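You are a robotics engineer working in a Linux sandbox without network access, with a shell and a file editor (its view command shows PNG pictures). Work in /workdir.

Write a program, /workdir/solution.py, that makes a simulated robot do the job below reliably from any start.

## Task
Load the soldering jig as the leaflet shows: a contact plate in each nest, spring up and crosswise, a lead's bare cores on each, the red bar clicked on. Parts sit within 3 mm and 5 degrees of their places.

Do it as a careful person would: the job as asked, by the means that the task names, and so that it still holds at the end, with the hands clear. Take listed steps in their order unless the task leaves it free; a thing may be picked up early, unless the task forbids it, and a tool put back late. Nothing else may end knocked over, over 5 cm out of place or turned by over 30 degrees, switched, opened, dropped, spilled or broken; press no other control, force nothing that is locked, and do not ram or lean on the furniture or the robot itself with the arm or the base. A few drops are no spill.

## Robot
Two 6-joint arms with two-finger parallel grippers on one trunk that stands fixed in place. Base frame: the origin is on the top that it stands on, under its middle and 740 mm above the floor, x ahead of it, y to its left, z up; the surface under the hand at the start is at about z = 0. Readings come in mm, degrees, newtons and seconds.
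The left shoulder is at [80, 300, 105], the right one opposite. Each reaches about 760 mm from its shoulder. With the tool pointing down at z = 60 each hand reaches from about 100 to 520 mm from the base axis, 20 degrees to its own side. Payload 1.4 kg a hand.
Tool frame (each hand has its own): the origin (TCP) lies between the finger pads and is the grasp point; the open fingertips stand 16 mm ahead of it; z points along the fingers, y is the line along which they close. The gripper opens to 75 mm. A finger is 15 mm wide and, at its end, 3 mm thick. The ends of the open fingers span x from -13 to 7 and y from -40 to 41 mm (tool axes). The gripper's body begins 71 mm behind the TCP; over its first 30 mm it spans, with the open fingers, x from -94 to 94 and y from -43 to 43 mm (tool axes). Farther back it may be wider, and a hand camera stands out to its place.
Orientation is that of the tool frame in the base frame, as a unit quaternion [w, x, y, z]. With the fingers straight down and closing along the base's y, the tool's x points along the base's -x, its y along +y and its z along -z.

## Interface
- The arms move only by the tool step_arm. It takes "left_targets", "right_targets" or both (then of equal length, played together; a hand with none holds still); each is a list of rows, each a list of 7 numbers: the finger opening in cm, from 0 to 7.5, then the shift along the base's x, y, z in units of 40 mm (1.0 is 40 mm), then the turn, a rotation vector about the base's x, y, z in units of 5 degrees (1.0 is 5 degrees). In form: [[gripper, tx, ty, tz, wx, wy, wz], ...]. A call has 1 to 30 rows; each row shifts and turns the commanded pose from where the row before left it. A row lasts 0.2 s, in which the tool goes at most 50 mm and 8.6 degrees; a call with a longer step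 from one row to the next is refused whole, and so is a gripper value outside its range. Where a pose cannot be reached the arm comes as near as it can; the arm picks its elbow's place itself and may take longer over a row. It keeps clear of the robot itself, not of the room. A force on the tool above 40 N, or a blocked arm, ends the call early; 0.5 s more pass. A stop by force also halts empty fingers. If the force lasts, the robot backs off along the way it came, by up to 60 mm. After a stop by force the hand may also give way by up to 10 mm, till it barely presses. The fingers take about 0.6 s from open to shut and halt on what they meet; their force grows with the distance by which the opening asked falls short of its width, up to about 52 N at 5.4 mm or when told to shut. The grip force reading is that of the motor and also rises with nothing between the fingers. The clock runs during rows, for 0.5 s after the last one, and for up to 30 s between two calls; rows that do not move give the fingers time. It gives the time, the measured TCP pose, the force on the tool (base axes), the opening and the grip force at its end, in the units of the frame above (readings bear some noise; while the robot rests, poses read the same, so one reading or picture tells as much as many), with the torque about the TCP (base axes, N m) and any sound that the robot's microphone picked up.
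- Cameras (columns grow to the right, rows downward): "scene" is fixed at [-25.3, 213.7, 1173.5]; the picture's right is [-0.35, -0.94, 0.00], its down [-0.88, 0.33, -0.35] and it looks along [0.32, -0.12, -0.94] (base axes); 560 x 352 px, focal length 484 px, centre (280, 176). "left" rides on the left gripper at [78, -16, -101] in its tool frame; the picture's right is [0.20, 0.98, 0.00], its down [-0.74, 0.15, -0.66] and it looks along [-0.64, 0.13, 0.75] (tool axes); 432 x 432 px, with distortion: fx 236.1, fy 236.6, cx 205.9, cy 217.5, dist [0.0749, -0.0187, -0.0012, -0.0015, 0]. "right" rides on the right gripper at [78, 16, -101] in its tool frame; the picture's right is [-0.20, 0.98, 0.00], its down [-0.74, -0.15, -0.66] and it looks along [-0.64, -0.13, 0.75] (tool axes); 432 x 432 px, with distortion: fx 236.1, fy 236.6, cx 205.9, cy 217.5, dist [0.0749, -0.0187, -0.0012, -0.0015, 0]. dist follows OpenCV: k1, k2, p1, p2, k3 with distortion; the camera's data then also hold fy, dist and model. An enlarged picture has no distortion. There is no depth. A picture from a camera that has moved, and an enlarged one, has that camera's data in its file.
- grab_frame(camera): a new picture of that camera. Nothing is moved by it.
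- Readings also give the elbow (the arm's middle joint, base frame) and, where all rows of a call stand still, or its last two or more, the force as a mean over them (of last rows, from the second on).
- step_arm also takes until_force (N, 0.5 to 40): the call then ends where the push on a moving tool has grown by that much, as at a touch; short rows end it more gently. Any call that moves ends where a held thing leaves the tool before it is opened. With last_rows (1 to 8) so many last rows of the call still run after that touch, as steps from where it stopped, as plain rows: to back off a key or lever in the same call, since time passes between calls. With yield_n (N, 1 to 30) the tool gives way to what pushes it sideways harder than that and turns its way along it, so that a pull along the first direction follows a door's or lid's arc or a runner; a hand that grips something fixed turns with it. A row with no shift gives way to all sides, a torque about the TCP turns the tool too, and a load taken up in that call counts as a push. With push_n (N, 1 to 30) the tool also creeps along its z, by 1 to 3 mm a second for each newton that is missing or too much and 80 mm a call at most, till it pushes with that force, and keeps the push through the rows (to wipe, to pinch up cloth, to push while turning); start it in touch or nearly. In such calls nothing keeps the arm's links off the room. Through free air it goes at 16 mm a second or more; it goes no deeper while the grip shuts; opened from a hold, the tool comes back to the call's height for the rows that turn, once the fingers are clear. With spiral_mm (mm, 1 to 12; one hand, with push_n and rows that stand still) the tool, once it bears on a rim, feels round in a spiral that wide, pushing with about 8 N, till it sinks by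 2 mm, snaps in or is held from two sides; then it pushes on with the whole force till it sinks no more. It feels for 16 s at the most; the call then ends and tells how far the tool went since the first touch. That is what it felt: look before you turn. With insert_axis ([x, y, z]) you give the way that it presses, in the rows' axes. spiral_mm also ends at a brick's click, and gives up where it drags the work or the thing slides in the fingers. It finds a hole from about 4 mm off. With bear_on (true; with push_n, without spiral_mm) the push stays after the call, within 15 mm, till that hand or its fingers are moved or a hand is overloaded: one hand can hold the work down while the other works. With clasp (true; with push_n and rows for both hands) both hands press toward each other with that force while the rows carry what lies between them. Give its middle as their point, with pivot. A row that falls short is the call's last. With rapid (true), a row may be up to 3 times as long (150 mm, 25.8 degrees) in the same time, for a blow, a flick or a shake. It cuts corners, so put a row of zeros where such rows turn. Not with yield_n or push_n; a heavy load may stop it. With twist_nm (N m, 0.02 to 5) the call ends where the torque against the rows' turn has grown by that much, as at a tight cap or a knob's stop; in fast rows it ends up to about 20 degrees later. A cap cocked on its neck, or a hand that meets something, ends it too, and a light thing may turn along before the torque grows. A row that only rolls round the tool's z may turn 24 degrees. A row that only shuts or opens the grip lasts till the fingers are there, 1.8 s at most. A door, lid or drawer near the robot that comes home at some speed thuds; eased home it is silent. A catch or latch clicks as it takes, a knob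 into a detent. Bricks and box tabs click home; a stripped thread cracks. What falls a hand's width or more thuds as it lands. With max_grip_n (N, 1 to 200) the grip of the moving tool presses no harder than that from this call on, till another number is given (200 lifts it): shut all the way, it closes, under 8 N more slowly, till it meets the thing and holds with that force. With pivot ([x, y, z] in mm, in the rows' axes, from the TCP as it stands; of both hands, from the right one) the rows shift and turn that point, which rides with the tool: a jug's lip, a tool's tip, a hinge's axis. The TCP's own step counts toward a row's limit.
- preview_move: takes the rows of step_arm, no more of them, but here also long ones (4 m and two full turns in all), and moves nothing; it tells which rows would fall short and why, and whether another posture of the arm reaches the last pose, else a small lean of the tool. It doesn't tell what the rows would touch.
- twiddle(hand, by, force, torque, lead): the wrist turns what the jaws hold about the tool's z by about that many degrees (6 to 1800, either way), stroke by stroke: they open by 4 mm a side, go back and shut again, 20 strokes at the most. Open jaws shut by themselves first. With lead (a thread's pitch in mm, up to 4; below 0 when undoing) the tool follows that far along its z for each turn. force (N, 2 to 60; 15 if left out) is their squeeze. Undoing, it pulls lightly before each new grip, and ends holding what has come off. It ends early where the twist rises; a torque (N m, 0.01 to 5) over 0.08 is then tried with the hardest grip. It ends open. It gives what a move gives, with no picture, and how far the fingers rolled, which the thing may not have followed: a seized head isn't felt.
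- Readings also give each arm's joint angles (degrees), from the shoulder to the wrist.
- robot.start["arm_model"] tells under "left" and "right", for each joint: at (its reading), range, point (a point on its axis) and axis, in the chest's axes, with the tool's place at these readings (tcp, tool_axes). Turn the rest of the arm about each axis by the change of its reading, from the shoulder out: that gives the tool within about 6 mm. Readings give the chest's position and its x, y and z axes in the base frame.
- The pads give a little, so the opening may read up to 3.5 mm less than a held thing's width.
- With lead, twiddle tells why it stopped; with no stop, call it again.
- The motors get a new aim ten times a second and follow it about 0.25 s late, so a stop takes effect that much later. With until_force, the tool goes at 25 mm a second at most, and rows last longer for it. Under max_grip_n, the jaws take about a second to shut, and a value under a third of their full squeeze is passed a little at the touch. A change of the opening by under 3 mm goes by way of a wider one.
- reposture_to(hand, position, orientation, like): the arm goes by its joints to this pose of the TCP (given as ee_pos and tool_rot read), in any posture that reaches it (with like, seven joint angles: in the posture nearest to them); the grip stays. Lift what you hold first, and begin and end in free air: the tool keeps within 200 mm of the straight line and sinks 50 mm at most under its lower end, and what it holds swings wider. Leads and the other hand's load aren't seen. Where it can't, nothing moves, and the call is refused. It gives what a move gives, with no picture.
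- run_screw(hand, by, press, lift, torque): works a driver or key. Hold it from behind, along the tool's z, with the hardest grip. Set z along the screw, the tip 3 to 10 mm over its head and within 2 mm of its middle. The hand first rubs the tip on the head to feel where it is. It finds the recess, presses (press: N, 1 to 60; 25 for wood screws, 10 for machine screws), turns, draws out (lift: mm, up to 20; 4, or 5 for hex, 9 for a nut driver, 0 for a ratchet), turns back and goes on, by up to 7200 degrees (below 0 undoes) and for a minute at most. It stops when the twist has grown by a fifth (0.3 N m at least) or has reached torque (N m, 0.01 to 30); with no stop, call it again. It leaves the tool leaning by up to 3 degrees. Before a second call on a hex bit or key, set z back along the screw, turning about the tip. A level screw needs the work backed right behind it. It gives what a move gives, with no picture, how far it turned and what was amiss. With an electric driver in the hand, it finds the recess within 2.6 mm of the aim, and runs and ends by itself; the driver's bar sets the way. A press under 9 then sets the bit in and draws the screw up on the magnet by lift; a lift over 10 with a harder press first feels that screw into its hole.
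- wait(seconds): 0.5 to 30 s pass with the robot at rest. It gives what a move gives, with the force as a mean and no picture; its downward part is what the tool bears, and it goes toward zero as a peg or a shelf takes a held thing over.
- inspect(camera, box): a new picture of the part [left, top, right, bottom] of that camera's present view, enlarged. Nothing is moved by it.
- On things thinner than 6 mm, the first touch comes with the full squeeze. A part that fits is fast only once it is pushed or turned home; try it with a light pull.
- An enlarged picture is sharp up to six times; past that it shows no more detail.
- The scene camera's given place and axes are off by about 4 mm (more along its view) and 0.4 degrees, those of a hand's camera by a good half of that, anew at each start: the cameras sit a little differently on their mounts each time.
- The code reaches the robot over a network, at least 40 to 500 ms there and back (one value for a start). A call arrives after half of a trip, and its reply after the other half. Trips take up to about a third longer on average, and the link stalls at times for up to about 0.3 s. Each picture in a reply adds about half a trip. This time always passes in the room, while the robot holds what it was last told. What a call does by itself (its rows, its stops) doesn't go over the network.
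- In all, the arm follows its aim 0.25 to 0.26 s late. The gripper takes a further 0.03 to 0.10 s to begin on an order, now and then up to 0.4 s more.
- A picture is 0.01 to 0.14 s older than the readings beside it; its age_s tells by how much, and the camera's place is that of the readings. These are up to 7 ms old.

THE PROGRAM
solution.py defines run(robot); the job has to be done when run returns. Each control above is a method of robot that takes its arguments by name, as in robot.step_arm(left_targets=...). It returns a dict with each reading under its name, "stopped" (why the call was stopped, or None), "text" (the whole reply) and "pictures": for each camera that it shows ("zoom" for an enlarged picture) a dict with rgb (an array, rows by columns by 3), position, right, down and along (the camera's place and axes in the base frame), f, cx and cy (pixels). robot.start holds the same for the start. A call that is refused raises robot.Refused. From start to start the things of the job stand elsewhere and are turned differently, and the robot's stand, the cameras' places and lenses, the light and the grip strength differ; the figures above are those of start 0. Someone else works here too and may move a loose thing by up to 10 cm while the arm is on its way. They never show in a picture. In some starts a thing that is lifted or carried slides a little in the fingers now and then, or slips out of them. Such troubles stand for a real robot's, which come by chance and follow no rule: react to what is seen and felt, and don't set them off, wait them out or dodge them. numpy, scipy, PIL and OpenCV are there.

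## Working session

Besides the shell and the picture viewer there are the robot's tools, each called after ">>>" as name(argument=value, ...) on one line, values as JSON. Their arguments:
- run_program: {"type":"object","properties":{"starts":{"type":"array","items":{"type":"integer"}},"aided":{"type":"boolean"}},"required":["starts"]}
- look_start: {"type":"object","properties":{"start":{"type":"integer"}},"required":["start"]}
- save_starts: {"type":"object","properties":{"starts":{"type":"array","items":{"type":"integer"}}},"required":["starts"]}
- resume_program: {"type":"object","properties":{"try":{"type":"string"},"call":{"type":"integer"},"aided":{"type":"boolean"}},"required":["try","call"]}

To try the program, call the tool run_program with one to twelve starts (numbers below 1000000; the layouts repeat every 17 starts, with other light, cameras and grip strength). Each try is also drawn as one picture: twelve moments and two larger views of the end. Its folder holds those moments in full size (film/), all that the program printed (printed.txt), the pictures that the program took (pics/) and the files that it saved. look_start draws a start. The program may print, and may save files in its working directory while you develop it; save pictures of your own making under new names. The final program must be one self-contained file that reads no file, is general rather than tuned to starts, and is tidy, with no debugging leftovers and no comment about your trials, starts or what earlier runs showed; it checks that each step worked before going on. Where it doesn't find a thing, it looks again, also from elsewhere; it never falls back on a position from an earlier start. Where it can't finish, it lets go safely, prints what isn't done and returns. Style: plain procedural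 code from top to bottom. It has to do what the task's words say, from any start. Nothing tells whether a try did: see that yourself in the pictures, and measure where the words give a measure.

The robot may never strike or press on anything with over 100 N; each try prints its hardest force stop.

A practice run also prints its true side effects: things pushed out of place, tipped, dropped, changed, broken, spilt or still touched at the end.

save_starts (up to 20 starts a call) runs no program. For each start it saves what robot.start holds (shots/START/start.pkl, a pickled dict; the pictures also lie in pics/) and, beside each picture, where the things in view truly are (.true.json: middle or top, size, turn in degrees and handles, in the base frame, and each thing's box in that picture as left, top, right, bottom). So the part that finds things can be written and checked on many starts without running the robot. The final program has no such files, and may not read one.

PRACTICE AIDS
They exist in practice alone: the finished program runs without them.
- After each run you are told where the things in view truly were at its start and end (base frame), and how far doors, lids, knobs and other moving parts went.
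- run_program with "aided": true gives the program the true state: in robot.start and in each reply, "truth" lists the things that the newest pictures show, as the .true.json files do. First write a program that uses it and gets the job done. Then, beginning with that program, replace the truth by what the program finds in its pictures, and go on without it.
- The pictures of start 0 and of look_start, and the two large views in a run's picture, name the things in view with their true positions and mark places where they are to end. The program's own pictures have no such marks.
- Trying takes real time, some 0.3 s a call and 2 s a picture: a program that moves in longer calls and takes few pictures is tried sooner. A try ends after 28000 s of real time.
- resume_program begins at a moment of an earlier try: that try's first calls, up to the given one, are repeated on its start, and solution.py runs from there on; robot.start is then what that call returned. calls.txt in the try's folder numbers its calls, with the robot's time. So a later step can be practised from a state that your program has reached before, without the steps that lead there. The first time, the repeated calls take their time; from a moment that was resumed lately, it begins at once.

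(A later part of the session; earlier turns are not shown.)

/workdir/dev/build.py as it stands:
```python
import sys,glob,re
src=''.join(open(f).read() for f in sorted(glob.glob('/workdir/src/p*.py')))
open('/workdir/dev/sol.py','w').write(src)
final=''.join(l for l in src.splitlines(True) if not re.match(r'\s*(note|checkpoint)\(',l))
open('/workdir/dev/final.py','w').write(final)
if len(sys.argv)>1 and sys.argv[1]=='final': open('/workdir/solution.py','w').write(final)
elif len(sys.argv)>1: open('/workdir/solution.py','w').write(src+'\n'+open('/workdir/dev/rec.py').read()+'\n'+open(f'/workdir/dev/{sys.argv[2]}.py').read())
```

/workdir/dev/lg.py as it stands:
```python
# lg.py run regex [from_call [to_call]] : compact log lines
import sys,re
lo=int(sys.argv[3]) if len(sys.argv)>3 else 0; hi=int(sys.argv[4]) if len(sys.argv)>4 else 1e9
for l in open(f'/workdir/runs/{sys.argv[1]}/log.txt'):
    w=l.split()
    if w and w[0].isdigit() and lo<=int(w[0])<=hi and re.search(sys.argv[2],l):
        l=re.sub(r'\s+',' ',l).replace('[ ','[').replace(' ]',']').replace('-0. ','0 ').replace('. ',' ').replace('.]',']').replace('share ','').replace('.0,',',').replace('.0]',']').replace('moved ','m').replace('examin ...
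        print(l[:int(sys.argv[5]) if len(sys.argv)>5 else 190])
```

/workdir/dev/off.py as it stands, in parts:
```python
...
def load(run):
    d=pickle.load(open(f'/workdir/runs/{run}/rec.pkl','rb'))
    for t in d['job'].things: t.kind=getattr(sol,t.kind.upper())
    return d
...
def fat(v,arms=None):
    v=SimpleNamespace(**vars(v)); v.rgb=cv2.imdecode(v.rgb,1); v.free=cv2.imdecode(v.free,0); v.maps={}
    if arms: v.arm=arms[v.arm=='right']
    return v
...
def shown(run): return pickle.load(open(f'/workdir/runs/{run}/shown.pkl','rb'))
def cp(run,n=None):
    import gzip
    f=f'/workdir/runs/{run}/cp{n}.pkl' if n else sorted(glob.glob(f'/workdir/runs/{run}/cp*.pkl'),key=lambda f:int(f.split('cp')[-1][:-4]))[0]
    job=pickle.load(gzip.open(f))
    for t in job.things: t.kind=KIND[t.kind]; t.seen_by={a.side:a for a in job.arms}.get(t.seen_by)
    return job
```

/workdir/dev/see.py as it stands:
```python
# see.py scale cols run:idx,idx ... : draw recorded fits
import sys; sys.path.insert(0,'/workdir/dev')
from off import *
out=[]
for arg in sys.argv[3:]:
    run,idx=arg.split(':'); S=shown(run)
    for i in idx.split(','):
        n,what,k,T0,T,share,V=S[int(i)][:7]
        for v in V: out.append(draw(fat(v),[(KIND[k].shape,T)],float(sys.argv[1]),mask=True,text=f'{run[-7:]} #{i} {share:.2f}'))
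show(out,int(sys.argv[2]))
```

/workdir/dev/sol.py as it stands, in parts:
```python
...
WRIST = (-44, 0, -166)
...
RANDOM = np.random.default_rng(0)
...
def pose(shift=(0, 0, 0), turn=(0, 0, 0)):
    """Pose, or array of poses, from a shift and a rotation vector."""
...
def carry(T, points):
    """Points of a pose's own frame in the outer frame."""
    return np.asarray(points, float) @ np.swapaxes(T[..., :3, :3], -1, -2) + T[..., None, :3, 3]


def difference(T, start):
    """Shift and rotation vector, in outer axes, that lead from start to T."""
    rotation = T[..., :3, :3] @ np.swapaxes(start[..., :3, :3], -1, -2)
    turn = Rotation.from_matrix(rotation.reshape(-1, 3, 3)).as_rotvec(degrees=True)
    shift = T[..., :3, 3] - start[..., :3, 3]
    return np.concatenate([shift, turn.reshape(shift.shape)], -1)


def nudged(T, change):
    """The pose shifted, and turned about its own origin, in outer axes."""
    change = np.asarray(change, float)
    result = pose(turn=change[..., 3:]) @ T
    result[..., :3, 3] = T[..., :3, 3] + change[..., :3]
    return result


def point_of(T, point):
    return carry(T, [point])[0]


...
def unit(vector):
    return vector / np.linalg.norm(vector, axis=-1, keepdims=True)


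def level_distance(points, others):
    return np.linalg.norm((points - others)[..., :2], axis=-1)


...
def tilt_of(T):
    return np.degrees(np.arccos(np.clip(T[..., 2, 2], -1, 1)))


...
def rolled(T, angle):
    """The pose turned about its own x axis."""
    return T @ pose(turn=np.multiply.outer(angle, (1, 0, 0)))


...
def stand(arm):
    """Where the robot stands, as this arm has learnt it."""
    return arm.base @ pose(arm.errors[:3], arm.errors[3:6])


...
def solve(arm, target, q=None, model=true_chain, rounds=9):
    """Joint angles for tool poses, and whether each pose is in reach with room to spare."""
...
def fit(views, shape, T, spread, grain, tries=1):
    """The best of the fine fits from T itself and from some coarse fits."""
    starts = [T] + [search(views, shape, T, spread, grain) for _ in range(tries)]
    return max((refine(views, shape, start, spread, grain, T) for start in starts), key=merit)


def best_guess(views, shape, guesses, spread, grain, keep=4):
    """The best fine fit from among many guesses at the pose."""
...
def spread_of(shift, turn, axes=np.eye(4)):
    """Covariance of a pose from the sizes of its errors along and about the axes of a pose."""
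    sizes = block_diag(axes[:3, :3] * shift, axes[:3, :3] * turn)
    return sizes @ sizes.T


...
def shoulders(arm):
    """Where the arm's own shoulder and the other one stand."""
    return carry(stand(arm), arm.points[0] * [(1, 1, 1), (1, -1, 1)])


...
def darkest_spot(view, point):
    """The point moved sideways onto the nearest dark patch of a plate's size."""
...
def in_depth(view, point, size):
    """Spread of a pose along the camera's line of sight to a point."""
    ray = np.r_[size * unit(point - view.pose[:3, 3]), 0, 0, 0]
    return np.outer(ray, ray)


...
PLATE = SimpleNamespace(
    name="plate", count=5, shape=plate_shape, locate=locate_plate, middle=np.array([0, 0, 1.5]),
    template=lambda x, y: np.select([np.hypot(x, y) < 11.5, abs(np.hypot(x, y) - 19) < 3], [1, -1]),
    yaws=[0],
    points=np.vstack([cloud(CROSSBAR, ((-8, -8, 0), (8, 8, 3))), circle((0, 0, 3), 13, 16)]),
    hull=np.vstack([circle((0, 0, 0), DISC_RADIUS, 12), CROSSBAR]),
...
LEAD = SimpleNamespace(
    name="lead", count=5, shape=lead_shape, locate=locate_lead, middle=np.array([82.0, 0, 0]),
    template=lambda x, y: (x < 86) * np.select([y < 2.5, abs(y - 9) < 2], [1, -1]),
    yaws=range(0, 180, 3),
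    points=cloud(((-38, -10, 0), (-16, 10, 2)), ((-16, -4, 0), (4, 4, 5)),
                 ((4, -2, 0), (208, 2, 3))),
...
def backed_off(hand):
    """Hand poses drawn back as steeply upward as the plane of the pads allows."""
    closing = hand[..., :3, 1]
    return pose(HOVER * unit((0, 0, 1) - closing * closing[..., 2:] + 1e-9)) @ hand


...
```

```bash
cd /workdir; ls runs/028_start111 | head -30; sed -n '441,456p;545,556p' runs/028_start111/calls.txt | cut -c1-260; cat tmp/q.py | head -60
```

```text
calls.txt
cp137.pkl
cp165.pkl
cp181.pkl
cp212.pkl
cp239.pkl
cp262.pkl
cp295.pkl
cp323.pkl
cp350.pkl
cp377.pkl
cp393.pkl
cp410.pkl
cp429.pkl
cp435.pkl
cp441.pkl
cp521.pkl
cp531.pkl
cp545.pkl
cp559.pkl
cp586.pkl
cp613.pkl
cp648.pkl
cp661.pkl
film
film.png
log.txt
pics
printed.txt
shown.pkl
441 857.3 s inspect
442 872.4 s step_arm
443 872.4 s inspect
444 876.2 s step_arm
445 878.9 s step_arm
446 881.5 s step_arm
447 882.7 s step_arm
448 883.7 s step_arm
449 883.8 s inspect
450 887.6 s step_arm
451 889.1 s step_arm
452 889.9 s step_arm
453 890.0 s inspect
454 892.2 s step_arm
455 897.2 s step_arm
456 898.4 s step_arm
545 1070.6 s inspect
546 1086.1 s step_arm
547 1086.2 s inspect
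548 1090.2 s step_arm
549 1092.8 s step_arm
550 1095.5 s step_arm
551 1096.7 s step_arm
552 1098.0 s step_arm
553 1098.0 s inspect
554 1101.2 s step_arm
555 1101.2 s inspect
556 1105.0 s step_arm
# reach coverage after random 100 mm moves
import sys; sys.path.insert(0,'/workdir/dev')
from off import *
def layout(s):
    T={}
    for f in glob.glob(f'shots/{s}/**/*.true.json',recursive=True):
        d=json.load(open(f)); d=d if isinstance(d,list) else d.get('things',d)
        for t in d: T[(t['name'],tuple(t['centre']))]=t
    T=list(T.values()); tin=[t for t in T if 'tin' in t['name']]
    o=np.array([tin[0]['centre'][0]-253,tin[0]['centre'][1]+510,0]) if tin else {0:(377,0,0),10:(327,0,0),16:(327,-50,0)}[s]
    class R: start=pickle.load(open(f'shots/{s}/start.pkl','rb'))
    job=new_job(R)
    for a in job.arms: a.base=pose(-np.array(o))
    job.fixed=fixed_heights(); job.far=widened(job.fixed,46); job.boards=np.zeros_like(job.fixed); job.unseen=job.fixed>9999
    for t in T:
        P=pose(np.array(t['centre'])-o,(0,0,t['yaw']))
        k=PLATE if 'contact' in t['name'] else LEAD if 'stripped' in t['name'] else BAR if 'clamp bar' in t['name'] else None
        if k: job.things.append(SimpleNamespace(kind=k,place=None,failures=0,pose=P@{'plate':pose((0,0,-7)),'lead':pose(turn=(0,0,90))@pose((-83.3,0,0)),'bar':pose((0,0,-14))}[k.name]))
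        elif 'rack' in t['name'] or 'board' in t['name']:
            h=np.array(t['size'])/2; L=carry(inverse(P),map_points(0)); job.boards[(abs(L[...,:2])<h[:2]).all(-1)]=18
    return job,o
if __name__=='__main__':
  tot={}
  for s in range(17):
    job,o=layout(s); room=obstacles(altered(job,things=[]))
    for k in KINDS:
        P=[]
        for th in job.things:
            if th.kind is k and th.pose[2,3]<9:
                a=RANDOM.uniform(0,6.283,40); r=RANDOM.uniform(50,100,40)
                c=carry(th.pose,[k.middle])[0]*(1,1,0)
                P+=list(pose(c+np.c_[r*np.cos(a),r*np.sin(a),0*a],np.outer(yaw_of(th.pose)+RANDOM.uniform(-20,20,40),(0,0,1)))@pose(-k.middle*(1,1,0))@k.lying)
        if not P: continue
        P=np.array(P); pts=carry(P,k.hull); B=carry(inverse(job.arms[0].base),pts)
        ok=(room.close[map_cells(pts)]==0).all(1)&(B[...,0]>40).all(1)&(np.hypot(B[...,0]-60,abs(B[...,1])-300)>65).all(1)&(pts[...,1]>-700).all(1); P=P[ok]
        if not len(P): continue
        E=efforts(job,k.grasps,P,room).min((0,1)); bad=np.isinf(E)
        t=tot.setdefault(k.name,[0,0]); t[0]+=bad.sum(); t[1]+=len(P)
        if bad.any(): print(s,k.name,bad.sum(),'/',len(P),[(*(carry(p,[k.middle])[0][:2]+o[:2]).round().astype(int).tolist(),int(yaw_of(p))) for p in P[bad][:4]])
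  print(tot)
```

```bash
cd /workdir; cat > tmp/a.py <<'E'
import sys; sys.path.insert(0,'/workdir/dev')
from off import *
for n,g,idx in((429,21,81),(435,6,83),(441,6,85),(521,7,91),(531,15,94),(545,7,97)):
    job=cp('028_start111',n); arm=job.arms[0]
    th=[t for t in job.things if t.kind is LEAD and t.place is None and t.seen_by and t.pose[1,3]>400][0]
    hand=th.pose@LEAD.grasps[g].hand
    q,ok=solve(arm,hand); qa,ok2=solve(arm,backed_off(hand))
    print(n,q,qa,ok,ok2,hand[:3,3], level_distance(carry(hand,[WRIST])[0],shoulders(arm)[0]))
    S=shown('028_start111'); print('   actual at sight',S[idx][6][0].q, 'exam',[v.q for v in S[idx-1][6]])
print(arm.errors.reshape(5,6)); print(stand(arm)[:3,3], shoulders(arm))
E
python3 tmp/a.py
```

```text
429 [-62.03  58.24  39.65  71.31 109.71  73.83] [-62.03  61.76  26.4   81.05 109.71  73.83] True True [-70.99 506.16  22.45] 501.83685608737727
   actual at sight [-62.05  61.39  26.63  73.64 109.65  73.48] exam [array([-66.74,  33.39,  65.61,  47.02,  79.43, -20.92]), array([-69.02,  19.19,  86.04,  41.1 ,  78.86, -23.06])]
435 [-57.99  57.64  41.64  66.89 117.93  71.31] [-57.98  60.23  30.27  75.69 117.93  71.31] True True [-55.46 510.43  23.31] 504.80527238111557
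   actual at sight [-58.04  59.14  30.96  74.48 117.79  70.86] exam [array([-68.64,  35.87,  61.92,  48.44,  78.99, -22.45]), array([-71.58,  21.92,  82.28,  42.49,  77.67, -25.31])]
441 [-58.36  56.7   43.3   65.56 116.87  69.91] [-58.36  58.76  32.97  73.83 116.87  69.91] True True [-56.32 510.16  23.4 ] 503.492078549272
   actual at sight [-58.39  58.48  32.76  73.78 116.73  69.31] exam [array([-67.82,  40.46,  54.56,  51.33,  79.74, -21.64]), array([-71.25,  25.98,  76.74,  44.14,  77.97, -24.97])]
521 [-51.04  54.07  49.88  49.49 119.02  50.24] [-51.04  54.74  42.25  56.44 119.02  50.23] True True [  8.84 506.9   25.74] 512.404179659224
   actual at sight [-50.95  57.4   35.15  60.81 120.13  49.38] exam [array([-58.43,  37.56,  59.32,  46.92,  78.22, -24.68]), array([-63.55,  27.27,  76.77,  41.72,  75.84, -29.13])]
531 [-50.09  53.02  52.01  48.99 119.57  51.57] [-50.1   53.43  44.88  55.71 119.57  51.57] True True [ 12.6  498.98  24.69] 508.7694734370207
   actual at sight [-49.99  56.05  38.38  59.62 120.49  50.61] exam [array([-58.42,  35.38,  62.12,  46.91,  78.35, -24.19]), array([-63.7 ,  24.18,  78.46,  42.8 ,  75.56, -29.24])]
545 [-51.08  54.29  50.01  49.21 119.52  50.67] [-51.08  54.9   42.5   56.1  119.52  50.67] True True [  7.85 508.25  23.69] 512.9260450026431
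   actual at sight [-51.05  55.99  40.53  56.95 119.06  50.07] exam [array([-52.04,  32.45,  61.45,  49.8 ,  97.5 ,   9.39]), array([-56.26,  20.38,  79.84,  43.89,  96.22,   6.2 ])]
[[11.19  2.53 -4.67  0.03 -0.03 -3.81]
 [ 0.    0.05 -0.56  6.06 -0.65  1.81]
 [-0.88  0.17 -0.41 -0.15  0.15 -0.05]
 [ 0.   -0.04  0.25  0.79 -0.07  0.  ]
 [ 0.13 -0.01 -0.01  0.01  0.04  0.06]]
[-352.4  -247.66   -4.67] [[-293.42   52.41   59.6 ]
 [-291.44 -547.39   59.32]]
```

```bash
cd /workdir
python3 dev/sumry.py 028; python3 dev/lg.py 028_start102 'examine plate|plan|spotted|!|sight' 0 2000 170 | grep -n -E 'ex plate|spotted|!' | head -70
```

```text
028_start102  SURVEY12 Prdc?0.31 Prdc Pr?0.23 xp0.30 xp0.31 SURVEY9 Pldc Pldc xp0.25 xp0.27 SURVEY8 xp0.29 xp0.32 SURVEY7 xp0.24 xp0.31 SURVEY8 xp0.25 Pr~!(stopped in row 2 (right hand): the held thing left)?0.21 Plddc xl0.14 xl0.20 Ll~ Lr xl0.36 SURVEY6 xl0.21 xl0.17 SURVEY7 xl0.18 xl0.20 Lrdc Lldc Lldc Lldc Lldc LOADEDcccc?0.36cccccc Br!(['heard: snap'] snap)
028_start103  SURVEY12 Pldc Pldc Pldc Pl?0.36dc Pl~ Pldc xl0.16 xl0.14 Lldc Lldc Ll~ rock Lldc Lldc Lldc LOADEDcccccccccc Br~ Bld!(['heard: snap'] snap)p
028_start104  SURVEY12 Prdc Prdc Pl Pldc Pldc Prdddc xl0.22 xl0.22 Lldddc Lldc Lldc Lldc Lldc LOADEDcccccccccc xb0.14 xb0.14 SURVEY1 Brd!(['heard: snap'] snap)p
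028_start106  SURVEY12 Pldd?0.34d?0.33dd?0.34dc Pldc Pldc Pldc Pr~ Pr~ Pldc Lldc Lldc Ll?0.09?0.11 xl0.09 xl0.08 Lldc Lldc xl0.08 xl0.05 SURVEY2 Ll Lldcc Lldc LOADEDcccccccccc Br~ Bldp!(['heard: snap'] snap)p
028_start107  SURVEY13 Pldc Pldddcc Pldc Pldc Pldc Pldc xl0.16 xl0.18 Lldc Ll~ Lldc Lldc Lldc Lldc LOADEDcccccccccc Blddp!(['heard: snap'] snap)p
028_start108  SURVEY12 Prdc Prdc Prdc Pr~ Pl~?0.32 Pl~?0.34?0.32 Pldc Prdc xl0.17 xl0.16 Lrdc Lldc Lrdc Ll~ Lldc Lldc LOADEDcccccccccc Br Brdp!(['heard: snap'] snap)p
028_start111  SURVEY13 Pl?0.35dc Pr~ Plddc Pldc Pldc Pldc xl0.16 xl0.16 Lldc Lldc Lldc Ll~ rock Lr~ Ll?0.30 xl0.15 xl0.19 Ll?0.33 Ll~?0.21 Ll~!(stopped in row 13 (left hand): the arm was blocked)!(['heard: thud'] thud)!(['left hand out of reach, approached as far a)?0.13!(['left hand out of reach, approached as far a)!(stopped in row 18 (left hand): the arm was blocked) SURVEY5 xl0.16 xl0.16 Ll~?0.34 xl0.25 Ll~!(["left hand out of reach, approached as far a) xl0.27 Ll~!(stopped in row 2 (left hand): the arm was blocked;) Lldc Lldc LOADEDcccccccccc Br~ Bld!(['heard: snap'] snap)p
028_start112  SURVEY12 Prdc Prdc Pr~ Plddc Prddddddc Pldc xl0.18 xl0.18 Lldc Lldc Llddddddc Lldc Ll~ Lldc LOADEDcccccccccc Brd!(['heard: snap'] snap)p
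028_start115  SURVEY11 Pldc Pr~ Pldc xp0.27 Pr~ Pldc Plddc Pl~ Pldc Lldc Lldc Lldc Lldc Lldc LOADEDcccccccccc Brddd?0.28 xb0.27 xb0.27 SURVEY1 xb0.31 xb0.32 SURVEY1 xb0.28 xb0.23 SURVEY1 xb0.25 xb0.23 SURVEY1 xb0.30 xb0.29 SURVEY1 xb0.32 xb0.32 SURVEY1 xb0.24 xb0.24 SURVEY1 xb0.28 xb0.24
028_start118  SURVEY12 Prdc Prdc Prddc Pr~ Pldc Pldc xl0.23 xl0.20 Lldc Lldc Lldc Lldc Lldc LOADEDcccccccccc Brd!(['heard: snap'] snap)p
028_start128  SURVEY12 Pldc Plc Pr~ Pldc Pldc Pldc Lldc Lldc Lldc Lldc Ll~ rock Lldc LOADEDcccccccccc Br~ Bldd!(['heard: snap'] snap)
028_start132  SURVEY12 Pldc xp0.33 Pr~ Pldc Pr~ Pldc Pldc xp0.35 xp0.35 SURVEY8 Pl~?0.24 Pldc xl0.14 xl0.23 Lldc Lldc Lldc Lldc Lldc LOADEDcccccccccc Brd!(['heard: snap'] snap)
1:126 208 spotted b[58 -452 12]0.83 l[-86 468 4]0.96 l[36 382 20]0.82 l[-122 30 20]0.74 l[-12 254 20]0.65 l[64 40 20]0.59 l[-94 -18 28]0.56 p[124 -192 4]0.80 p[-148 -300 4]
2:128 225 ex plate #0 at [125.9 -192.4 -0.4] yaw 92 tilt 0 m[1.9 -0.4 -2.9 0.1 -0.4 92.4] 0.69/121 
9:151 268 ex plate #7 at [-147.5 -299.3 0.4] yaw 1 tilt 0 m[0.5 0.7 -2.1 -0.1 0 1.3] 0.68/126 
16:174 304 ex plate #14 at [50.2 -248.1 17.7] yaw 104 tilt 0 m[0.2 -0.1 -0.8 -0.3 -0.1 104.3] 0.57/113 
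22:190 343 ex plate #19 at [69.2 -24.9 9.3] yaw 65 tilt 96 m[-5.7 6.5 -2.9 -23.1 98 -48.3] 0.30/114 
23:192 352 ex plate #20 at [75.2 -30.7 6] yaw -24 tilt 106 m[0.3 0.7 -6.1 -38.5 -134 103.2] 0.31/124 
24:260 457 spotted b[58 -452 12]0.81 l[-86 468 4]0.96 l[-122 36 20]0.84 l[38 382 20]0.83 l[-14 254 20]0.66 l[-94 8 28]0.53 p[10 -70 12]0.60 p[-8 90 12]0.55 p[70 -32 20]0.53 
25:262 472 ex plate #21 at [9.1 -70.4 12.3] yaw 169 tilt 1 m[-0.9 -0.4 1.8 1.2 -1.6 169.3] 0.61/123 
27:265 492 ex plate #22 at [8.9 -69.5 12.7] yaw 169 tilt 1 m[-0.2 0.9 0.4 -1.9 -0.2 0.1] 0.66/122 
33:292 541 ex plate #29 at [-9.4 88.6 12.2] yaw -10 tilt 1 m[-1.4 -1.4 1.7 0.7 0.6 -10.2] 0.58/125 
40:317 583 ex plate #36 at [74 -33.6 25.9] yaw 4 tilt 21 m[4 -1.6 7.4 -4.9 -20.5 2.9] 0.25/110 
41:319 593 ex plate #37 at [72.7 -31.9 22] yaw 13 tilt 35 m[2.7 0.1 3.5 -15.6 -31.5 7.8] 0.27/106 
42:386 695 spotted b[58 -452 12]0.82 l[-92 460 4]0.96 l[-122 34 20]0.84 l[34 380 20]0.82 l[-4 256 20]0.62 l[-94 -8 28]0.56 l[62 40 20]0.48 p[82 -32 12]0.40 
43:388 704 ex plate #38 at [68.1 -31.8 19.6] yaw -111 tilt 88 m[-13.9 0.2 9.1 111.4 -45.1 -124.4] 0.29/114 
44:390 712 ex plate #39 at [68.5 -31.1 18.4] yaw -112 tilt 89 m[-13.5 0.9 7.9 108.2 -54.1 -122] 0.32/117 
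45:458 813 spotted b[60 -454 12]0.81 l[-86 468 4]0.96 l[38 382 20]0.85 l[-122 34 20]0.85 l[-14 254 20]0.63 l[-94 4 28]0.57 p[70 -32 20]0.54 
46:460 823 ex plate #40 at [70.6 -30.3 9.8] yaw -162 tilt 42 m[0.6 1.7 -8.7 42.3 -45.3 -159.3] 0.24/109 
47:462 829 ex plate #41 at [63 -35.4 12.9] yaw 4 tilt 50 m[-7 -3.4 -5.6 -39.2 -30.5 -7.4] 0.31/74 
48:532 933 spotted b[58 -452 12]0.82 l[-86 468 4]0.96 l[34 380 20]0.86 l[-122 34 20]0.84 l[-18 254 20]0.61 l[-94 -8 28]0.54 l[62 40 20]0.49 p[82 -32 12]0.40 
49:534 942 ex plate #42 at [82.3 -22.1 3.4] yaw -56 tilt 109 m[0.3 9.9 -7.1 82.8 -75.4 34.1] 0.25/111 
50:536 952 ex plate #43 at [75.1 -32 19.8] yaw -178 tilt 31 m[-6.9 0 9.3 -46.4 -10.1 -170] 0.56/111 
53:541 972 ! stopped in row 2 (right hand): the held thing left the tool; the commanded pose is now the measured one [] None 
55:546 977 ex plate #46 at [86.6 -13.5 12.1] yaw 176 tilt 1 m[7.9 17 -6.8 5.4 -29.9 -7.1] 0.48/111 
57:549 994 ex plate #47 at [84.8 -17 11.6] yaw 175 tilt 0 m[-1.8 -3.6 -0.5 0.7 -0.6 -0.2] 0.61/123 
71:684 1234 spotted b[56 -452 12]0.81 l[-86 468 4]0.97 l[-184 80 4]0.96 l[38 382 20]0.83 l[-16 254 20]0.66 l[-94 -16 28]0.54 
72:754 1344 spotted b[58 -452 12]0.80 l[-184 80 4]0.98 l[-86 468 4]0.95 l[38 382 20]0.83 l[-2 256 20]0.66 l[60 42 20]0.58 l[-92 -8 28]0.56 
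107:984 1729 ! None ['heard: snap'] snap 
```

```bash
cd /workdir; python3 dev/lg.py 028_start102 '.' 170 194 170; python3 dev/see.py 0.9 4 028_start102:17,18,19,20,36,37,38,39,40,41,42,43
```

```text
171 301 align [0 -0.4 0.8] 0.72 185 
172 301 cf plate #13 at [118.6 -50.1 21.8] yaw -180 tilt 0 m[0.3 -0.1 -0.2 -0.5 0.2 0.2] 0.56/124 TRUE [496, -50, 29] y-180.0 t0 
174 304 ex plate #14 at [50.2 -248.1 17.7] yaw 104 tilt 0 m[0.2 -0.1 -0.8 -0.3 -0.1 104.3] 0.57/113 
174 304 checkpoint 
174 304 option 1 14 0 6.68 
174 304 plan plate right 0 [118.3 0 22] tilt 0 [-3 6.5 22.3 -27.4 -27.4 -86.9] 12 
176 319 sight plate #15 at [51.9 -247.8 18] yaw 104 tilt 0 m[1.7 0.3 0.3 0 0.1 -0.3] 0.52/121 
177 323 at grasp [-0.9 0.7 2.2] [-0.4 0 -0.8] 
178 325 at grasp [-0.7 0.3 -0] [0.7 -0.3 -0.8] 
179 327 shut 0.70 
180 328 lifted 0.70 [-0.2 -0.7 -2] 
181 328 sight plate #16 at [46.9 -249.9 45.7] yaw 104 tilt 28 m[-6.5 -1.7 -3.4 6.9 -26.2 0.2] 0.61/101 
183 333 align [0.8 -1.5 0.1] 0.57 262 
184 333 sight plate #17 at [75.9 -30.7 42.1] yaw 180 tilt 1 m[0 0 -0.1 0.5 0 0.1] 0.47/101 
187 339 align [-0.4 0.4 1] 0.56 185 
188 339 sight plate #18 at [74.4 -30.5 13.1] yaw -176 tilt 33 m[-0.5 0.9 0.9 -31.7 11 6.9] 0.23/120 
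188 339 left [-43.4 -31.4 -9.8 0.4 -0.7 -0.2] 
190 343 ex plate #19 at [69.2 -24.9 9.3] yaw 65 tilt 96 m[-5.7 6.5 -2.9 -23.1 98 -48.3] 0.30/114 
192 352 ex plate #20 at [75.2 -30.7 6] yaw -24 tilt 106 m[0.3 0.7 -6.1 -38.5 -134 103.2] 0.31/124 
```

View /workdir/tmp/m.png

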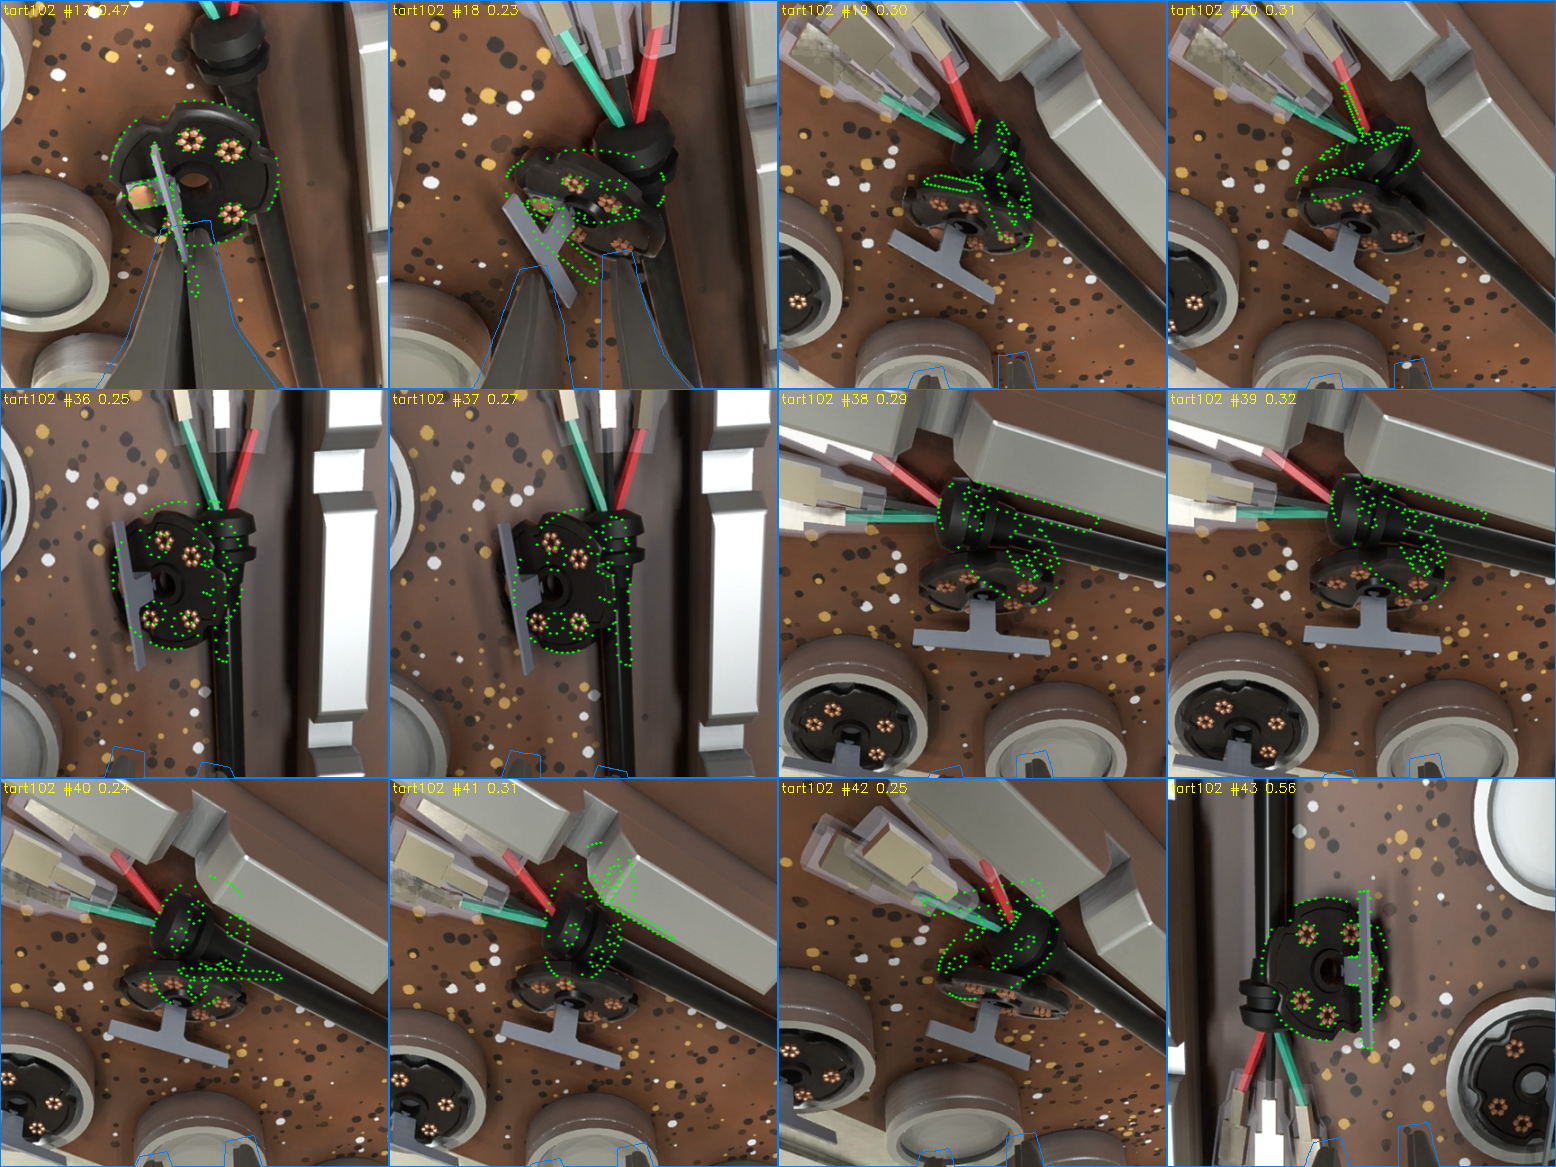

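```bash
cd /workdir; cat > tmp/hard.py <<'E'
# collect hard plate examinations (low share) with later true pose
import sys; sys.path.insert(0,'/workdir/dev')
from off import *
cases=[]
for f in sorted(glob.glob('runs/02[2-8]_start*/shown.pkl')):
    run=f.split('/')[1]
    try: S=shown(run)
    except Exception as e: continue
    ex=[(i,s) for i,s in enumerate(S) if s[1]=='examine' and s[2]=='plate']
    for i,s in ex:
        c=point_of(s[3],PLATE.middle)
        if s[5]<=0.4:
            later=[t for j,t in ex if j>i and t[5]>0.45 and np.linalg.norm((point_of(t[4],PLATE.middle)-c)[:2])<22]
            if later: cases.append((run,i,s[3],later[0][4],s[6],s[5]))
        elif tilt_of(s[4])>12 and s[5]>0.45: cases.append((run,i,s[3],s[4],s[6],s[5]))
for c in cases: print(c[0],c[1],'%.2f'%c[5],'tilt %.0f'%tilt_of(c[3]))
pickle.dump(cases,open('tmp/hard.pkl','wb'))
E
python3 tmp/hard.py; nproc
```

```text
022_start38 34 0.55 tilt 86
022_start40 6 0.55 tilt 25
022_start40 19 0.50 tilt 147
022_start41 21 0.53 tilt 35
022_start44 14 0.37 tilt 22
022_start44 15 0.34 tilt 22
022_start44 33 0.58 tilt 22
022_start47 8 0.25 tilt 28
022_start47 9 0.59 tilt 28
022_start47 13 0.57 tilt 31
022_start47 27 0.54 tilt 27
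023_start40 7 0.57 tilt 25
023_start40 21 0.49 tilt 147
023_start40 23 0.51 tilt 146
023_start40 25 0.57 tilt 147
023_start40 27 0.51 tilt 147
023_start40 29 0.53 tilt 147
023_start40 31 0.53 tilt 147
023_start40 33 0.56 tilt 147
023_start40 35 0.49 tilt 147
023_start40 37 0.49 tilt 146
023_start40 38 0.53 tilt 147
023_start40 40 0.53 tilt 147
023_start40 42 0.50 tilt 147
023_start40 44 0.56 tilt 147
023_start40 46 0.52 tilt 147
023_start40 48 0.57 tilt 147
023_start40 50 0.56 tilt 147
023_start40 52 0.46 tilt 146
023_start40 54 0.55 tilt 147
023_start40 55 0.49 tilt 147
023_start40 57 0.52 tilt 147
023_start40 59 0.50 tilt 147
023_start40 61 0.50 tilt 147
023_start40 63 0.51 tilt 147
023_start40 65 0.58 tilt 147
023_start40 67 0.53 tilt 146
023_start40 69 0.48 tilt 146
023_start40 71 0.48 tilt 147
023_start40 72 0.48 tilt 147
023_start40 74 0.55 tilt 147
023_start40 76 0.54 tilt 147
023_start40 78 0.50 tilt 147
023_start40 80 0.50 tilt 147
023_start40 82 0.52 tilt 147
023_start40 84 0.54 tilt 147
023_start40 86 0.53 tilt 146
023_start40 88 0.46 tilt 146
023_start40 100 0.52 tilt 147
023_start40 102 0.52 tilt 147
023_start40 104 0.49 tilt 147
023_start40 106 0.51 tilt 147
023_start40 108 0.54 tilt 147
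023_start40 110 0.49 tilt 146
023_start40 112 0.55 tilt 147
023_start40 114 0.55 tilt 147
023_start40 116 0.50 tilt 147
023_start40 124 0.54 tilt 147
023_start40 126 0.51 tilt 147
023_start40 128 0.47 tilt 146
026_start89 36 0.59 tilt 86
026_start91 7 0.57 tilt 25
026_start91 21 0.51 tilt 146
026_start91 27 0.71 tilt 146
026_start95 7 0.55 tilt 30
026_start95 19 0.51 tilt 33
026_start95 26 0.49 tilt 23
027_start92 25 0.57 tilt 35
027_start98 8 0.24 tilt 28
027_start98 9 0.22 tilt 28
027_start98 10 0.46 tilt 28
027_start98 11 0.55 tilt 26
027_start98 23 0.33 tilt 28
027_start98 24 0.25 tilt 28
027_start98 25 0.53 tilt 28
028_start102 19 0.30 tilt 31
028_start102 20 0.31 tilt 31
028_start102 36 0.25 tilt 31
028_start102 37 0.27 tilt 31
028_start102 38 0.29 tilt 31
028_start102 39 0.32 tilt 31
028_start102 40 0.24 tilt 31
028_start102 41 0.31 tilt 31
028_start102 42 0.25 tilt 31
028_start102 43 0.56 tilt 31
028_start106 35 0.59 tilt 86
028_start108 14 0.49 tilt 24
028_start108 21 0.49 tilt 147
028_start108 26 0.53 tilt 147
028_start108 28 0.54 tilt 147
028_start112 7 0.47 tilt 32
028_start112 14 0.55 tilt 30
028_start112 27 0.59 tilt 22
028_start115 8 0.58 tilt 27
028_start115 20 0.27 tilt 28
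028_start115 21 0.47 tilt 28
028_start115 22 0.54 tilt 28
028_start132 8 0.33 tilt 28
028_start132 9 0.45 tilt 28
028_start132 10 0.46 tilt 28
028_start132 22 0.57 tilt 27
028_start132 41 0.35 tilt 0
028_start132 42 0.35 tilt 0
2
```

```bash
cd /workdir; cat > tmp/lp.py <<'E'
import sys; sys.path.insert(0,'/workdir/dev')
import os; os.environ['OMP_NUM_THREADS']='1'
from off import *
cases=[c for c in pickle.load(open('tmp/hard.pkl','rb')) if c[0]!='023_start40' or c[1] in (7,21,52)]
def variant(views,T,wide=2,extra=0,keepn=3):
    view = views[-1]
    middle, results = darkest_spot(view, point_of(T, PLATE.middle)), []
    tipped = [(yaw, 35) for yaw in range(0, 360, 60)] + [(yaw, 85) for yaw in range(0, 180, 30)]
    for leans,size in [([(0, 0)],2), (tipped,2)]+[(tipped,wide)]*extra:
        discs = []
        for yaw, tilt in leans:
            m=middle if size==2 else middle+RANDOM.normal(0,4,3)*(1,1,0)
            start = rolled(pose(m, (0, 0, yaw)), tilt) @ pose(-PLATE.middle)
            spread = spread_of(size, (10, 10, 0.1) if tilt else 0.5, start) + in_depth(view, middle, 8)
            discs.append(fit([view], disc_shape, start, spread, 0.3, 2))
        spread = spread_of(2, 6) + in_depth(view, middle, 4)
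        for disc, turn in itertools.product(sorted(discs, key=merit)[-keepn:], (0, 180)):
            centred = disc.pose @ pose(PLATE.middle)
            sight_line = unit(centred[:3, 3] - view.pose[:3, 3])
            centred = nudged(centred, np.r_[0, 0, 0, turn * sight_line])
            guesses = [rolled(centred, flip) @ pose(-PLATE.middle, (0, 0, spin))
                       for flip in (0, 180) for spin in range(0, 360, 10)]
            results.append(best_guess([view], plate_shape, guesses, spread, 0.22))
        if results[0].share > 0.7 or len(leans)>1 and max(results,key=merit).share>0.5: break
    for _ in range(2):
        best = max(results, key=merit).pose
        spread = spread_of(2, 10) + in_depth(view, middle, 5)
        results.append(fit([view], plate_shape, best, spread, 0.22, 5))
    return max(results, key=merit)
def test(f,sel=None):
    out=[];t=time.time();n=0
    for run,i,T0,Tt,V,sh in cases:
        if sel and not sel(sh): continue
        v=[fat(x) for x in V]; r=f(v,T0); d=difference(r.pose,Tt); ok=np.linalg.norm(d[3:])<12 and np.linalg.norm(d[:2])<6
        out.append(f'{run[-3:]}#{i}:{r.share:.2f}'+('+' if ok and r.share>.36 else '-' if r.share<=.36 else 'X')); n+=1
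    print(' '.join(out)); print(sum(o[-1]=='+' for o in out),'/',n,'wrong',sum(o[-1]=='X' for o in out),'%.1fs'%((time.time()-t)/n))
if __name__=='__main__':
    hard=lambda s:s<=.4
    if sys.argv[1]=='a': test(locate_plate,hard); test(lambda v,T:variant(v,T,4,1),hard)
    else: test(lambda v,T:variant(v,T,3,2),hard)
E
(python3 tmp/lp.py a > tmp/a.txt &  python3 tmp/lp.py b > tmp/b.txt; wait); cat tmp/a.txt tmp/b.txt
```

```text
t44#14:0.54+ t44#15:0.53+ t47#8:0.45+ t98#8:0.41+ t98#9:0.40+ t98#23:0.33- t98#24:0.24- 102#19:0.28- 102#20:0.27- 102#36:0.27- 102#37:0.26- 102#38:0.30- 102#39:0.27- 102#40:0.25- 102#41:0.33- 102#42:0.28- 115#20:0.44+ 132#8:0.32- 132#41:0.36X 132#42:0.34-
6 / 20 wrong 1 7.1s
t44#14:0.54+ t44#15:0.54+ t47#8:0.46+ t98#8:0.41+ t98#9:0.43+ t98#23:0.44+ t98#24:0.44+ 102#19:0.33- 102#20:0.33- 102#36:0.50+ 102#37:0.49+ 102#38:0.30- 102#39:0.33- 102#40:0.33- 102#41:0.35- 102#42:0.27- 115#20:0.43+ 132#8:0.34- 132#41:0.64+ 132#42:0.54X
11 / 20 wrong 1 11.7s
t44#14:0.54+ t44#15:0.53+ t47#8:0.45+ t98#8:0.41+ t98#9:0.41+ t98#23:0.36X t98#24:0.43+ 102#19:0.27- 102#20:0.26- 102#36:0.32- 102#37:0.49+ 102#38:0.30- 102#39:0.37X 102#40:0.35- 102#41:0.31- 102#42:0.30- 115#20:0.43+ 132#8:0.48+ 132#41:0.64+ 132#42:0.69+
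11 / 20 wrong 2 15.7s
```

```bash
cd /workdir; python3 dev/see.py 0.8 4 028_start132:8,9,41,42 027_start98:23,24,25 028_start132:43; python3 dev/lg.py 028_start132 '#4[0-6] |plan' 0 2000 170 | tail -22 | head -14
```

```text
133 270 plan plate left 2 [118.3 0 22] tilt 0 [-3 -2.6 22.4 7.9 7.9 -89.8] 12 
161 344 plan plate right None [-9.7 -66.6 12] tilt 0 [-1.8 0.6 13.1 -11.3 1.4 165.8] 38 
179 413 plan plate left 2 [118.3 50 22] tilt 0 [-3 -2.6 22.4 7.9 7.9 -89.8] 12 
207 480 plan plate right None [-18.5 -10.1 12] tilt 0 [4.3 -2.4 11.3 35 -9 147.5] 38 
221 526 plan plate left 2 [118.3 100 22] tilt 0 [-3 -1.6 22.6 7.9 -7.9 89.8] 12 
250 592 plan plate left 1 [118.3 -50 22] tilt 0 [-3 -3.6 22.9 15.7 -15.7 89] 12 
271 644 cf plate #40 at [118.9 -50 22.3] yaw 180 tilt 1 m[0.6 0 0.3 0.7 -0.3 -0] 0.42/107 TRUE [495, 101, 29] y180.0 t0 
273 650 ex plate #41 at [-66.3 -90.3 19.8] yaw -153 tilt 95 m[-6.3 -4.3 9.3 0.1 -109.7 -87.9] 0.35/120 
275 661 ex plate #42 at [-78.3 -87.7 7.8] yaw -61 tilt 101 m[-18.3 -1.7 -2.7 -97.8 44.4 -56.5] 0.35/107 
348 798 ex plate #43 at [-61.3 -87.2 12.3] yaw -60 tilt 0 m[0.7 0.8 -6.2 -0.3 0.1 -59.9] 0.63/120 
348 798 plan plate left None [-38.3 -27.7 12] tilt 0 [-3 2.6 22.4 -7.9 7.9 89.8] 12 
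351 823 ex plate #44 at [-60.8 -86 12.7] yaw -60 tilt 1 m[0.5 1.2 0.4 -0.3 0.3 0.1] 0.63/123 
353 831 sight plate #45 at [-61.8 -86.5 12.4] yaw -60 tilt 1 m[-1 -0.5 -0.2 -0.1 -0.2 -0.2] 0.65/115 
358 841 sight plate #46 at [-60.6 -87.4 41] yaw -60 tilt 1 m[-0.4 -0.1 0.3 0 -0.1 -0.2] 0.67/71 
```

View /workdir/tmp/m.png

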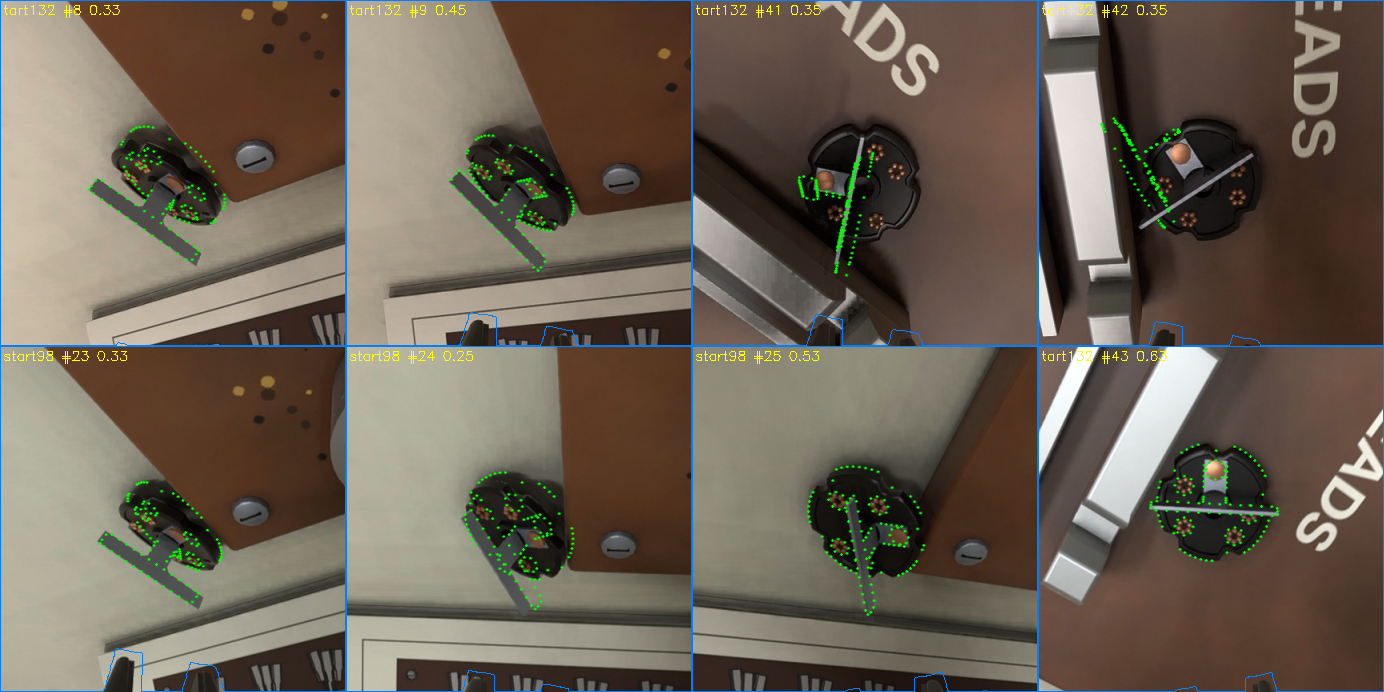

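```bash
cd /workdir; cat > tmp/lp2.py <<'E'
import sys; sys.path.insert(0,'/workdir/tmp')
from lp import *
def disc_guesses(view,middle,leans,scatter):
    discs=[]
    for yaw, tilt in leans:
        start = rolled(pose(RANDOM.normal(middle,(scatter,scatter,0)), (0, 0, yaw)), tilt) @ pose(-PLATE.middle)
        spread = spread_of(2+scatter/3, (10, 10, 0.1) if tilt else 0.5, start) + in_depth(view, middle, 8)
        discs.append(fit([view], disc_shape, start, spread, 0.3, 2))
    return discs
def v2(views,T,sc=4,keep=3,mix=False):
    view = views[-1]
    middle, results = darkest_spot(view, point_of(T, PLATE.middle)), []
    flat=[(0,0)]
    leaning=[(yaw, 35) for yaw in range(0, 360, 60)]; edge=[(yaw, 85) for yaw in range(0, 180, 30)]
    for leans,scatter,enough in ((flat,0,.7),(leaning+edge,0,.5),(flat*4+leaning*2,sc,.5),(leaning+edge,sc,.5)):
        if mix and scatter: middle=(darkest_spot(view, point_of(T, PLATE.middle))+point_of(T, PLATE.middle))/2
        discs=disc_guesses(view,middle,leans,scatter)
        spread = spread_of(2, 6) + in_depth(view, middle, 4)
        for disc, turn in itertools.product(sorted(discs, key=merit)[-keep:], (0, 180)):
            centred = disc.pose @ pose(PLATE.middle)
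            sight_line = unit(centred[:3, 3] - view.pose[:3, 3])
            centred = nudged(centred, np.r_[0, 0, 0, turn * sight_line])
            guesses = [rolled(centred, flip) @ pose(-PLATE.middle, (0, 0, spin))
                       for flip in (0, 180) for spin in range(0, 360, 10)]
            results.append(best_guess([view], plate_shape, guesses, spread, 0.22))
        spread = spread_of(2, 10) + in_depth(view, middle, 5)
        results.append(fit([view], plate_shape, max(results, key=merit).pose, spread, 0.22, 5))
        if max(results,key=merit).share>enough: break
    return max(results, key=merit)
if __name__=='__main__':
    hard=lambda s:s<=.4
    if sys.argv[1]=='a': test(v2,hard); test(v2,lambda s:s>.4)
    else: test(lambda v,T:v2(v,T,5,3,True),hard); test(locate_plate,lambda s:s>.4)
E
(python3 tmp/lp2.py a > tmp/a.txt &  python3 tmp/lp2.py b > tmp/b.txt; wait); cat tmp/a.txt tmp/b.txt
```

```text
Still running in the background as job /tmp/bash_jobs.1000/06f5ab0daf71 (pid 19889).
```

```bash
cd /workdir; sleep 20; cat /tmp/bash_jobs.1000/06f5ab0daf71/rc 2>/dev/null; ps aux | grep lp2 | head; cat tmp/a.txt tmp/b.txt
```

```text
0
agent    19998  0.0  0.0   4320  2660 ?        S    01:41   0:00 grep lp2
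t44#14:0.54+ t44#15:0.53+ t47#8:0.45+ t98#8:0.42+ t98#9:0.43+ t98#23:0.45+ t98#24:0.44+ 102#19:0.31- 102#20:0.30- 102#36:0.50+ 102#37:0.26- 102#38:0.30- 102#39:0.32- 102#40:0.33- 102#41:0.31- 102#42:0.33- 115#20:0.45+ 132#8:0.47+ 132#41:0.64+ 132#42:0.51X
11 / 20 wrong 1 16.2s
t38#34:0.50+ t40#6:0.56+ t40#19:0.51+ t41#21:0.49+ t44#33:0.56+ t47#9:0.56+ t47#13:0.57+ t47#27:0.54+ t40#7:0.56+ t40#21:0.54+ t40#52:0.46+ t89#36:0.57+ t91#7:0.56+ t91#21:0.50+ t91#27:0.72+ t95#7:0.51+ t95#19:0.51+ t95#26:0.49+ t92#25:0.53+ t98#10:0.44+ t98#11:0.52+ t98#25:0.48+ 102#43:0.55+ 106#35:0.58+ 108#14:0.51+ 108#21:0.53+ 108#26:0.52+ 108#28:0.54+ 112#7:0.46+ 112#14:0.52+ 112#27:0.56+ 115#8:0.55+ 115#21:0.43+ 115#22:0.51+ 132#9:0.45+ 132#10:0.45+ 132#22:0.52+
37 / 37 wrong 0 10.2s
t44#14:0.54+ t44#15:0.53+ t47#8:0.46+ t98#8:0.43+ t98#9:0.39+ t98#23:0.45+ t98#24:0.44+ 102#19:0.29- 102#20:0.26- 102#36:0.50+ 102#37:0.26- 102#38:0.31- 102#39:0.32- 102#40:0.34- 102#41:0.30- 102#42:0.33- 115#20:0.44+ 132#8:0.47+ 132#41:0.64+ 132#42:0.69+
12 / 20 wrong 0 16.6s
t38#34:0.50+ t40#6:0.57+ t40#19:0.50+ t41#21:0.49+ t44#33:0.56+ t47#9:0.56+ t47#13:0.55+ t47#27:0.54+ t40#7:0.56+ t40#21:0.54+ t40#52:0.45+ t89#36:0.56+ t91#7:0.56+ t91#21:0.50+ t91#27:0.72+ t95#7:0.51+ t95#19:0.51+ t95#26:0.49+ t92#25:0.53+ t98#10:0.44+ t98#11:0.53+ t98#25:0.48+ 102#43:0.55+ 106#35:0.58+ 108#14:0.51+ 108#21:0.53+ 108#26:0.52+ 108#28:0.54+ 112#7:0.46+ 112#14:0.52+ 112#27:0.57+ 115#8:0.55+ 115#21:0.43+ 115#22:0.51+ 132#9:0.26- 132#10:0.43+ 132#22:0.52+
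36 / 37 wrong 0 7.6s
```

```bash
cd /workdir; grep -l "stopped in row" runs/02[5-8]_start*/log.txt; for r in 028_start111 028_start102; do echo $r; python3 dev/lg.py $r 'at grasp|stopped|plan' 350 900 90 | awk '/plan/{a=$5;f=1;next} /stopped/{print;next} f{print a,$0;f=0}'; done
```

```text
runs/025_start69/log.txt
runs/026_start91/log.txt
runs/028_start102/log.txt
runs/028_start111/log.txt
028_start111
left 353 659 at grasp [-0.2 -0.3 1.3] [0.7 0.1 0.5] 
left 380 707 at grasp [-0.9 -0.8 4.6] [1.2 -0.6 3.5] 
right 401 760 at grasp [-0.7 -0.7 1.2] [-0.7 -1.4 0.1] 
left 444 876 at grasp [0.9 3.5 3.2] [2 2.6 4.1] 
450 888 ! stopped in row 13 (left hand): the arm was blocked; the commanded pose is now th
455 897 ! stopped in row 18 (left hand): the arm was blocked; the commanded pose is now th
left 534 1053 at grasp [7 2.8 5] [-1.5 0 -1.1] 
left 548 1090 at grasp [0.4 3.9 2] [-1.7 -3.4 2.4] 
552 1098 ! stopped in row 2 (left hand): the arm was blocked; the commanded pose is now th
left 562 1116 at grasp [-1.9 -0.8 2] [-1.1 -0.1 2.8] 
left 589 1160 at grasp [-2.6 -0.2 3.9] [-0.5 0.1 1.3] 
right 651 1252 at grasp [0 -1.4 0.8] [0.7 -0.8 -0.7] 
left 669 1285 at grasp [-1.1 -0.2 0.5] [-0.8 2 -1] 
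028_start102
right 539 970 at grasp [0.9 0.2 1.2] [0.3 0.3 0.4] 
541 972 ! stopped in row 2 (right hand): the held thing left the tool; the commanded pose 
left 552 1005 at grasp [-2.5 -2.5 3.5] [1.5 -1.4 0.6] 
left 595 1088 at grasp [-1.8 -1.3 -0] [-0.3 -0.5 -0.9] 
right 609 1119 at grasp [0 -0.7 13.4] [1.6 1.1 5.4] 
right 769 1380 at grasp [0 -0.5 1.4] [-0.7 -1 0.8] 
left 804 1439 at grasp [-1.6 -1.6 0.9] [-0.6 1 -0.3] 
left 832 1487 at grasp [-0.9 -1.1 2.7] [-1.2 -0.2 0.8] 
left 867 1545 at grasp [0.1 0.5 1.5] [-1 1 0.7] 
left 900 1594 at grasp [0 0.6 1] [-0.7 0 -0.2] 
```

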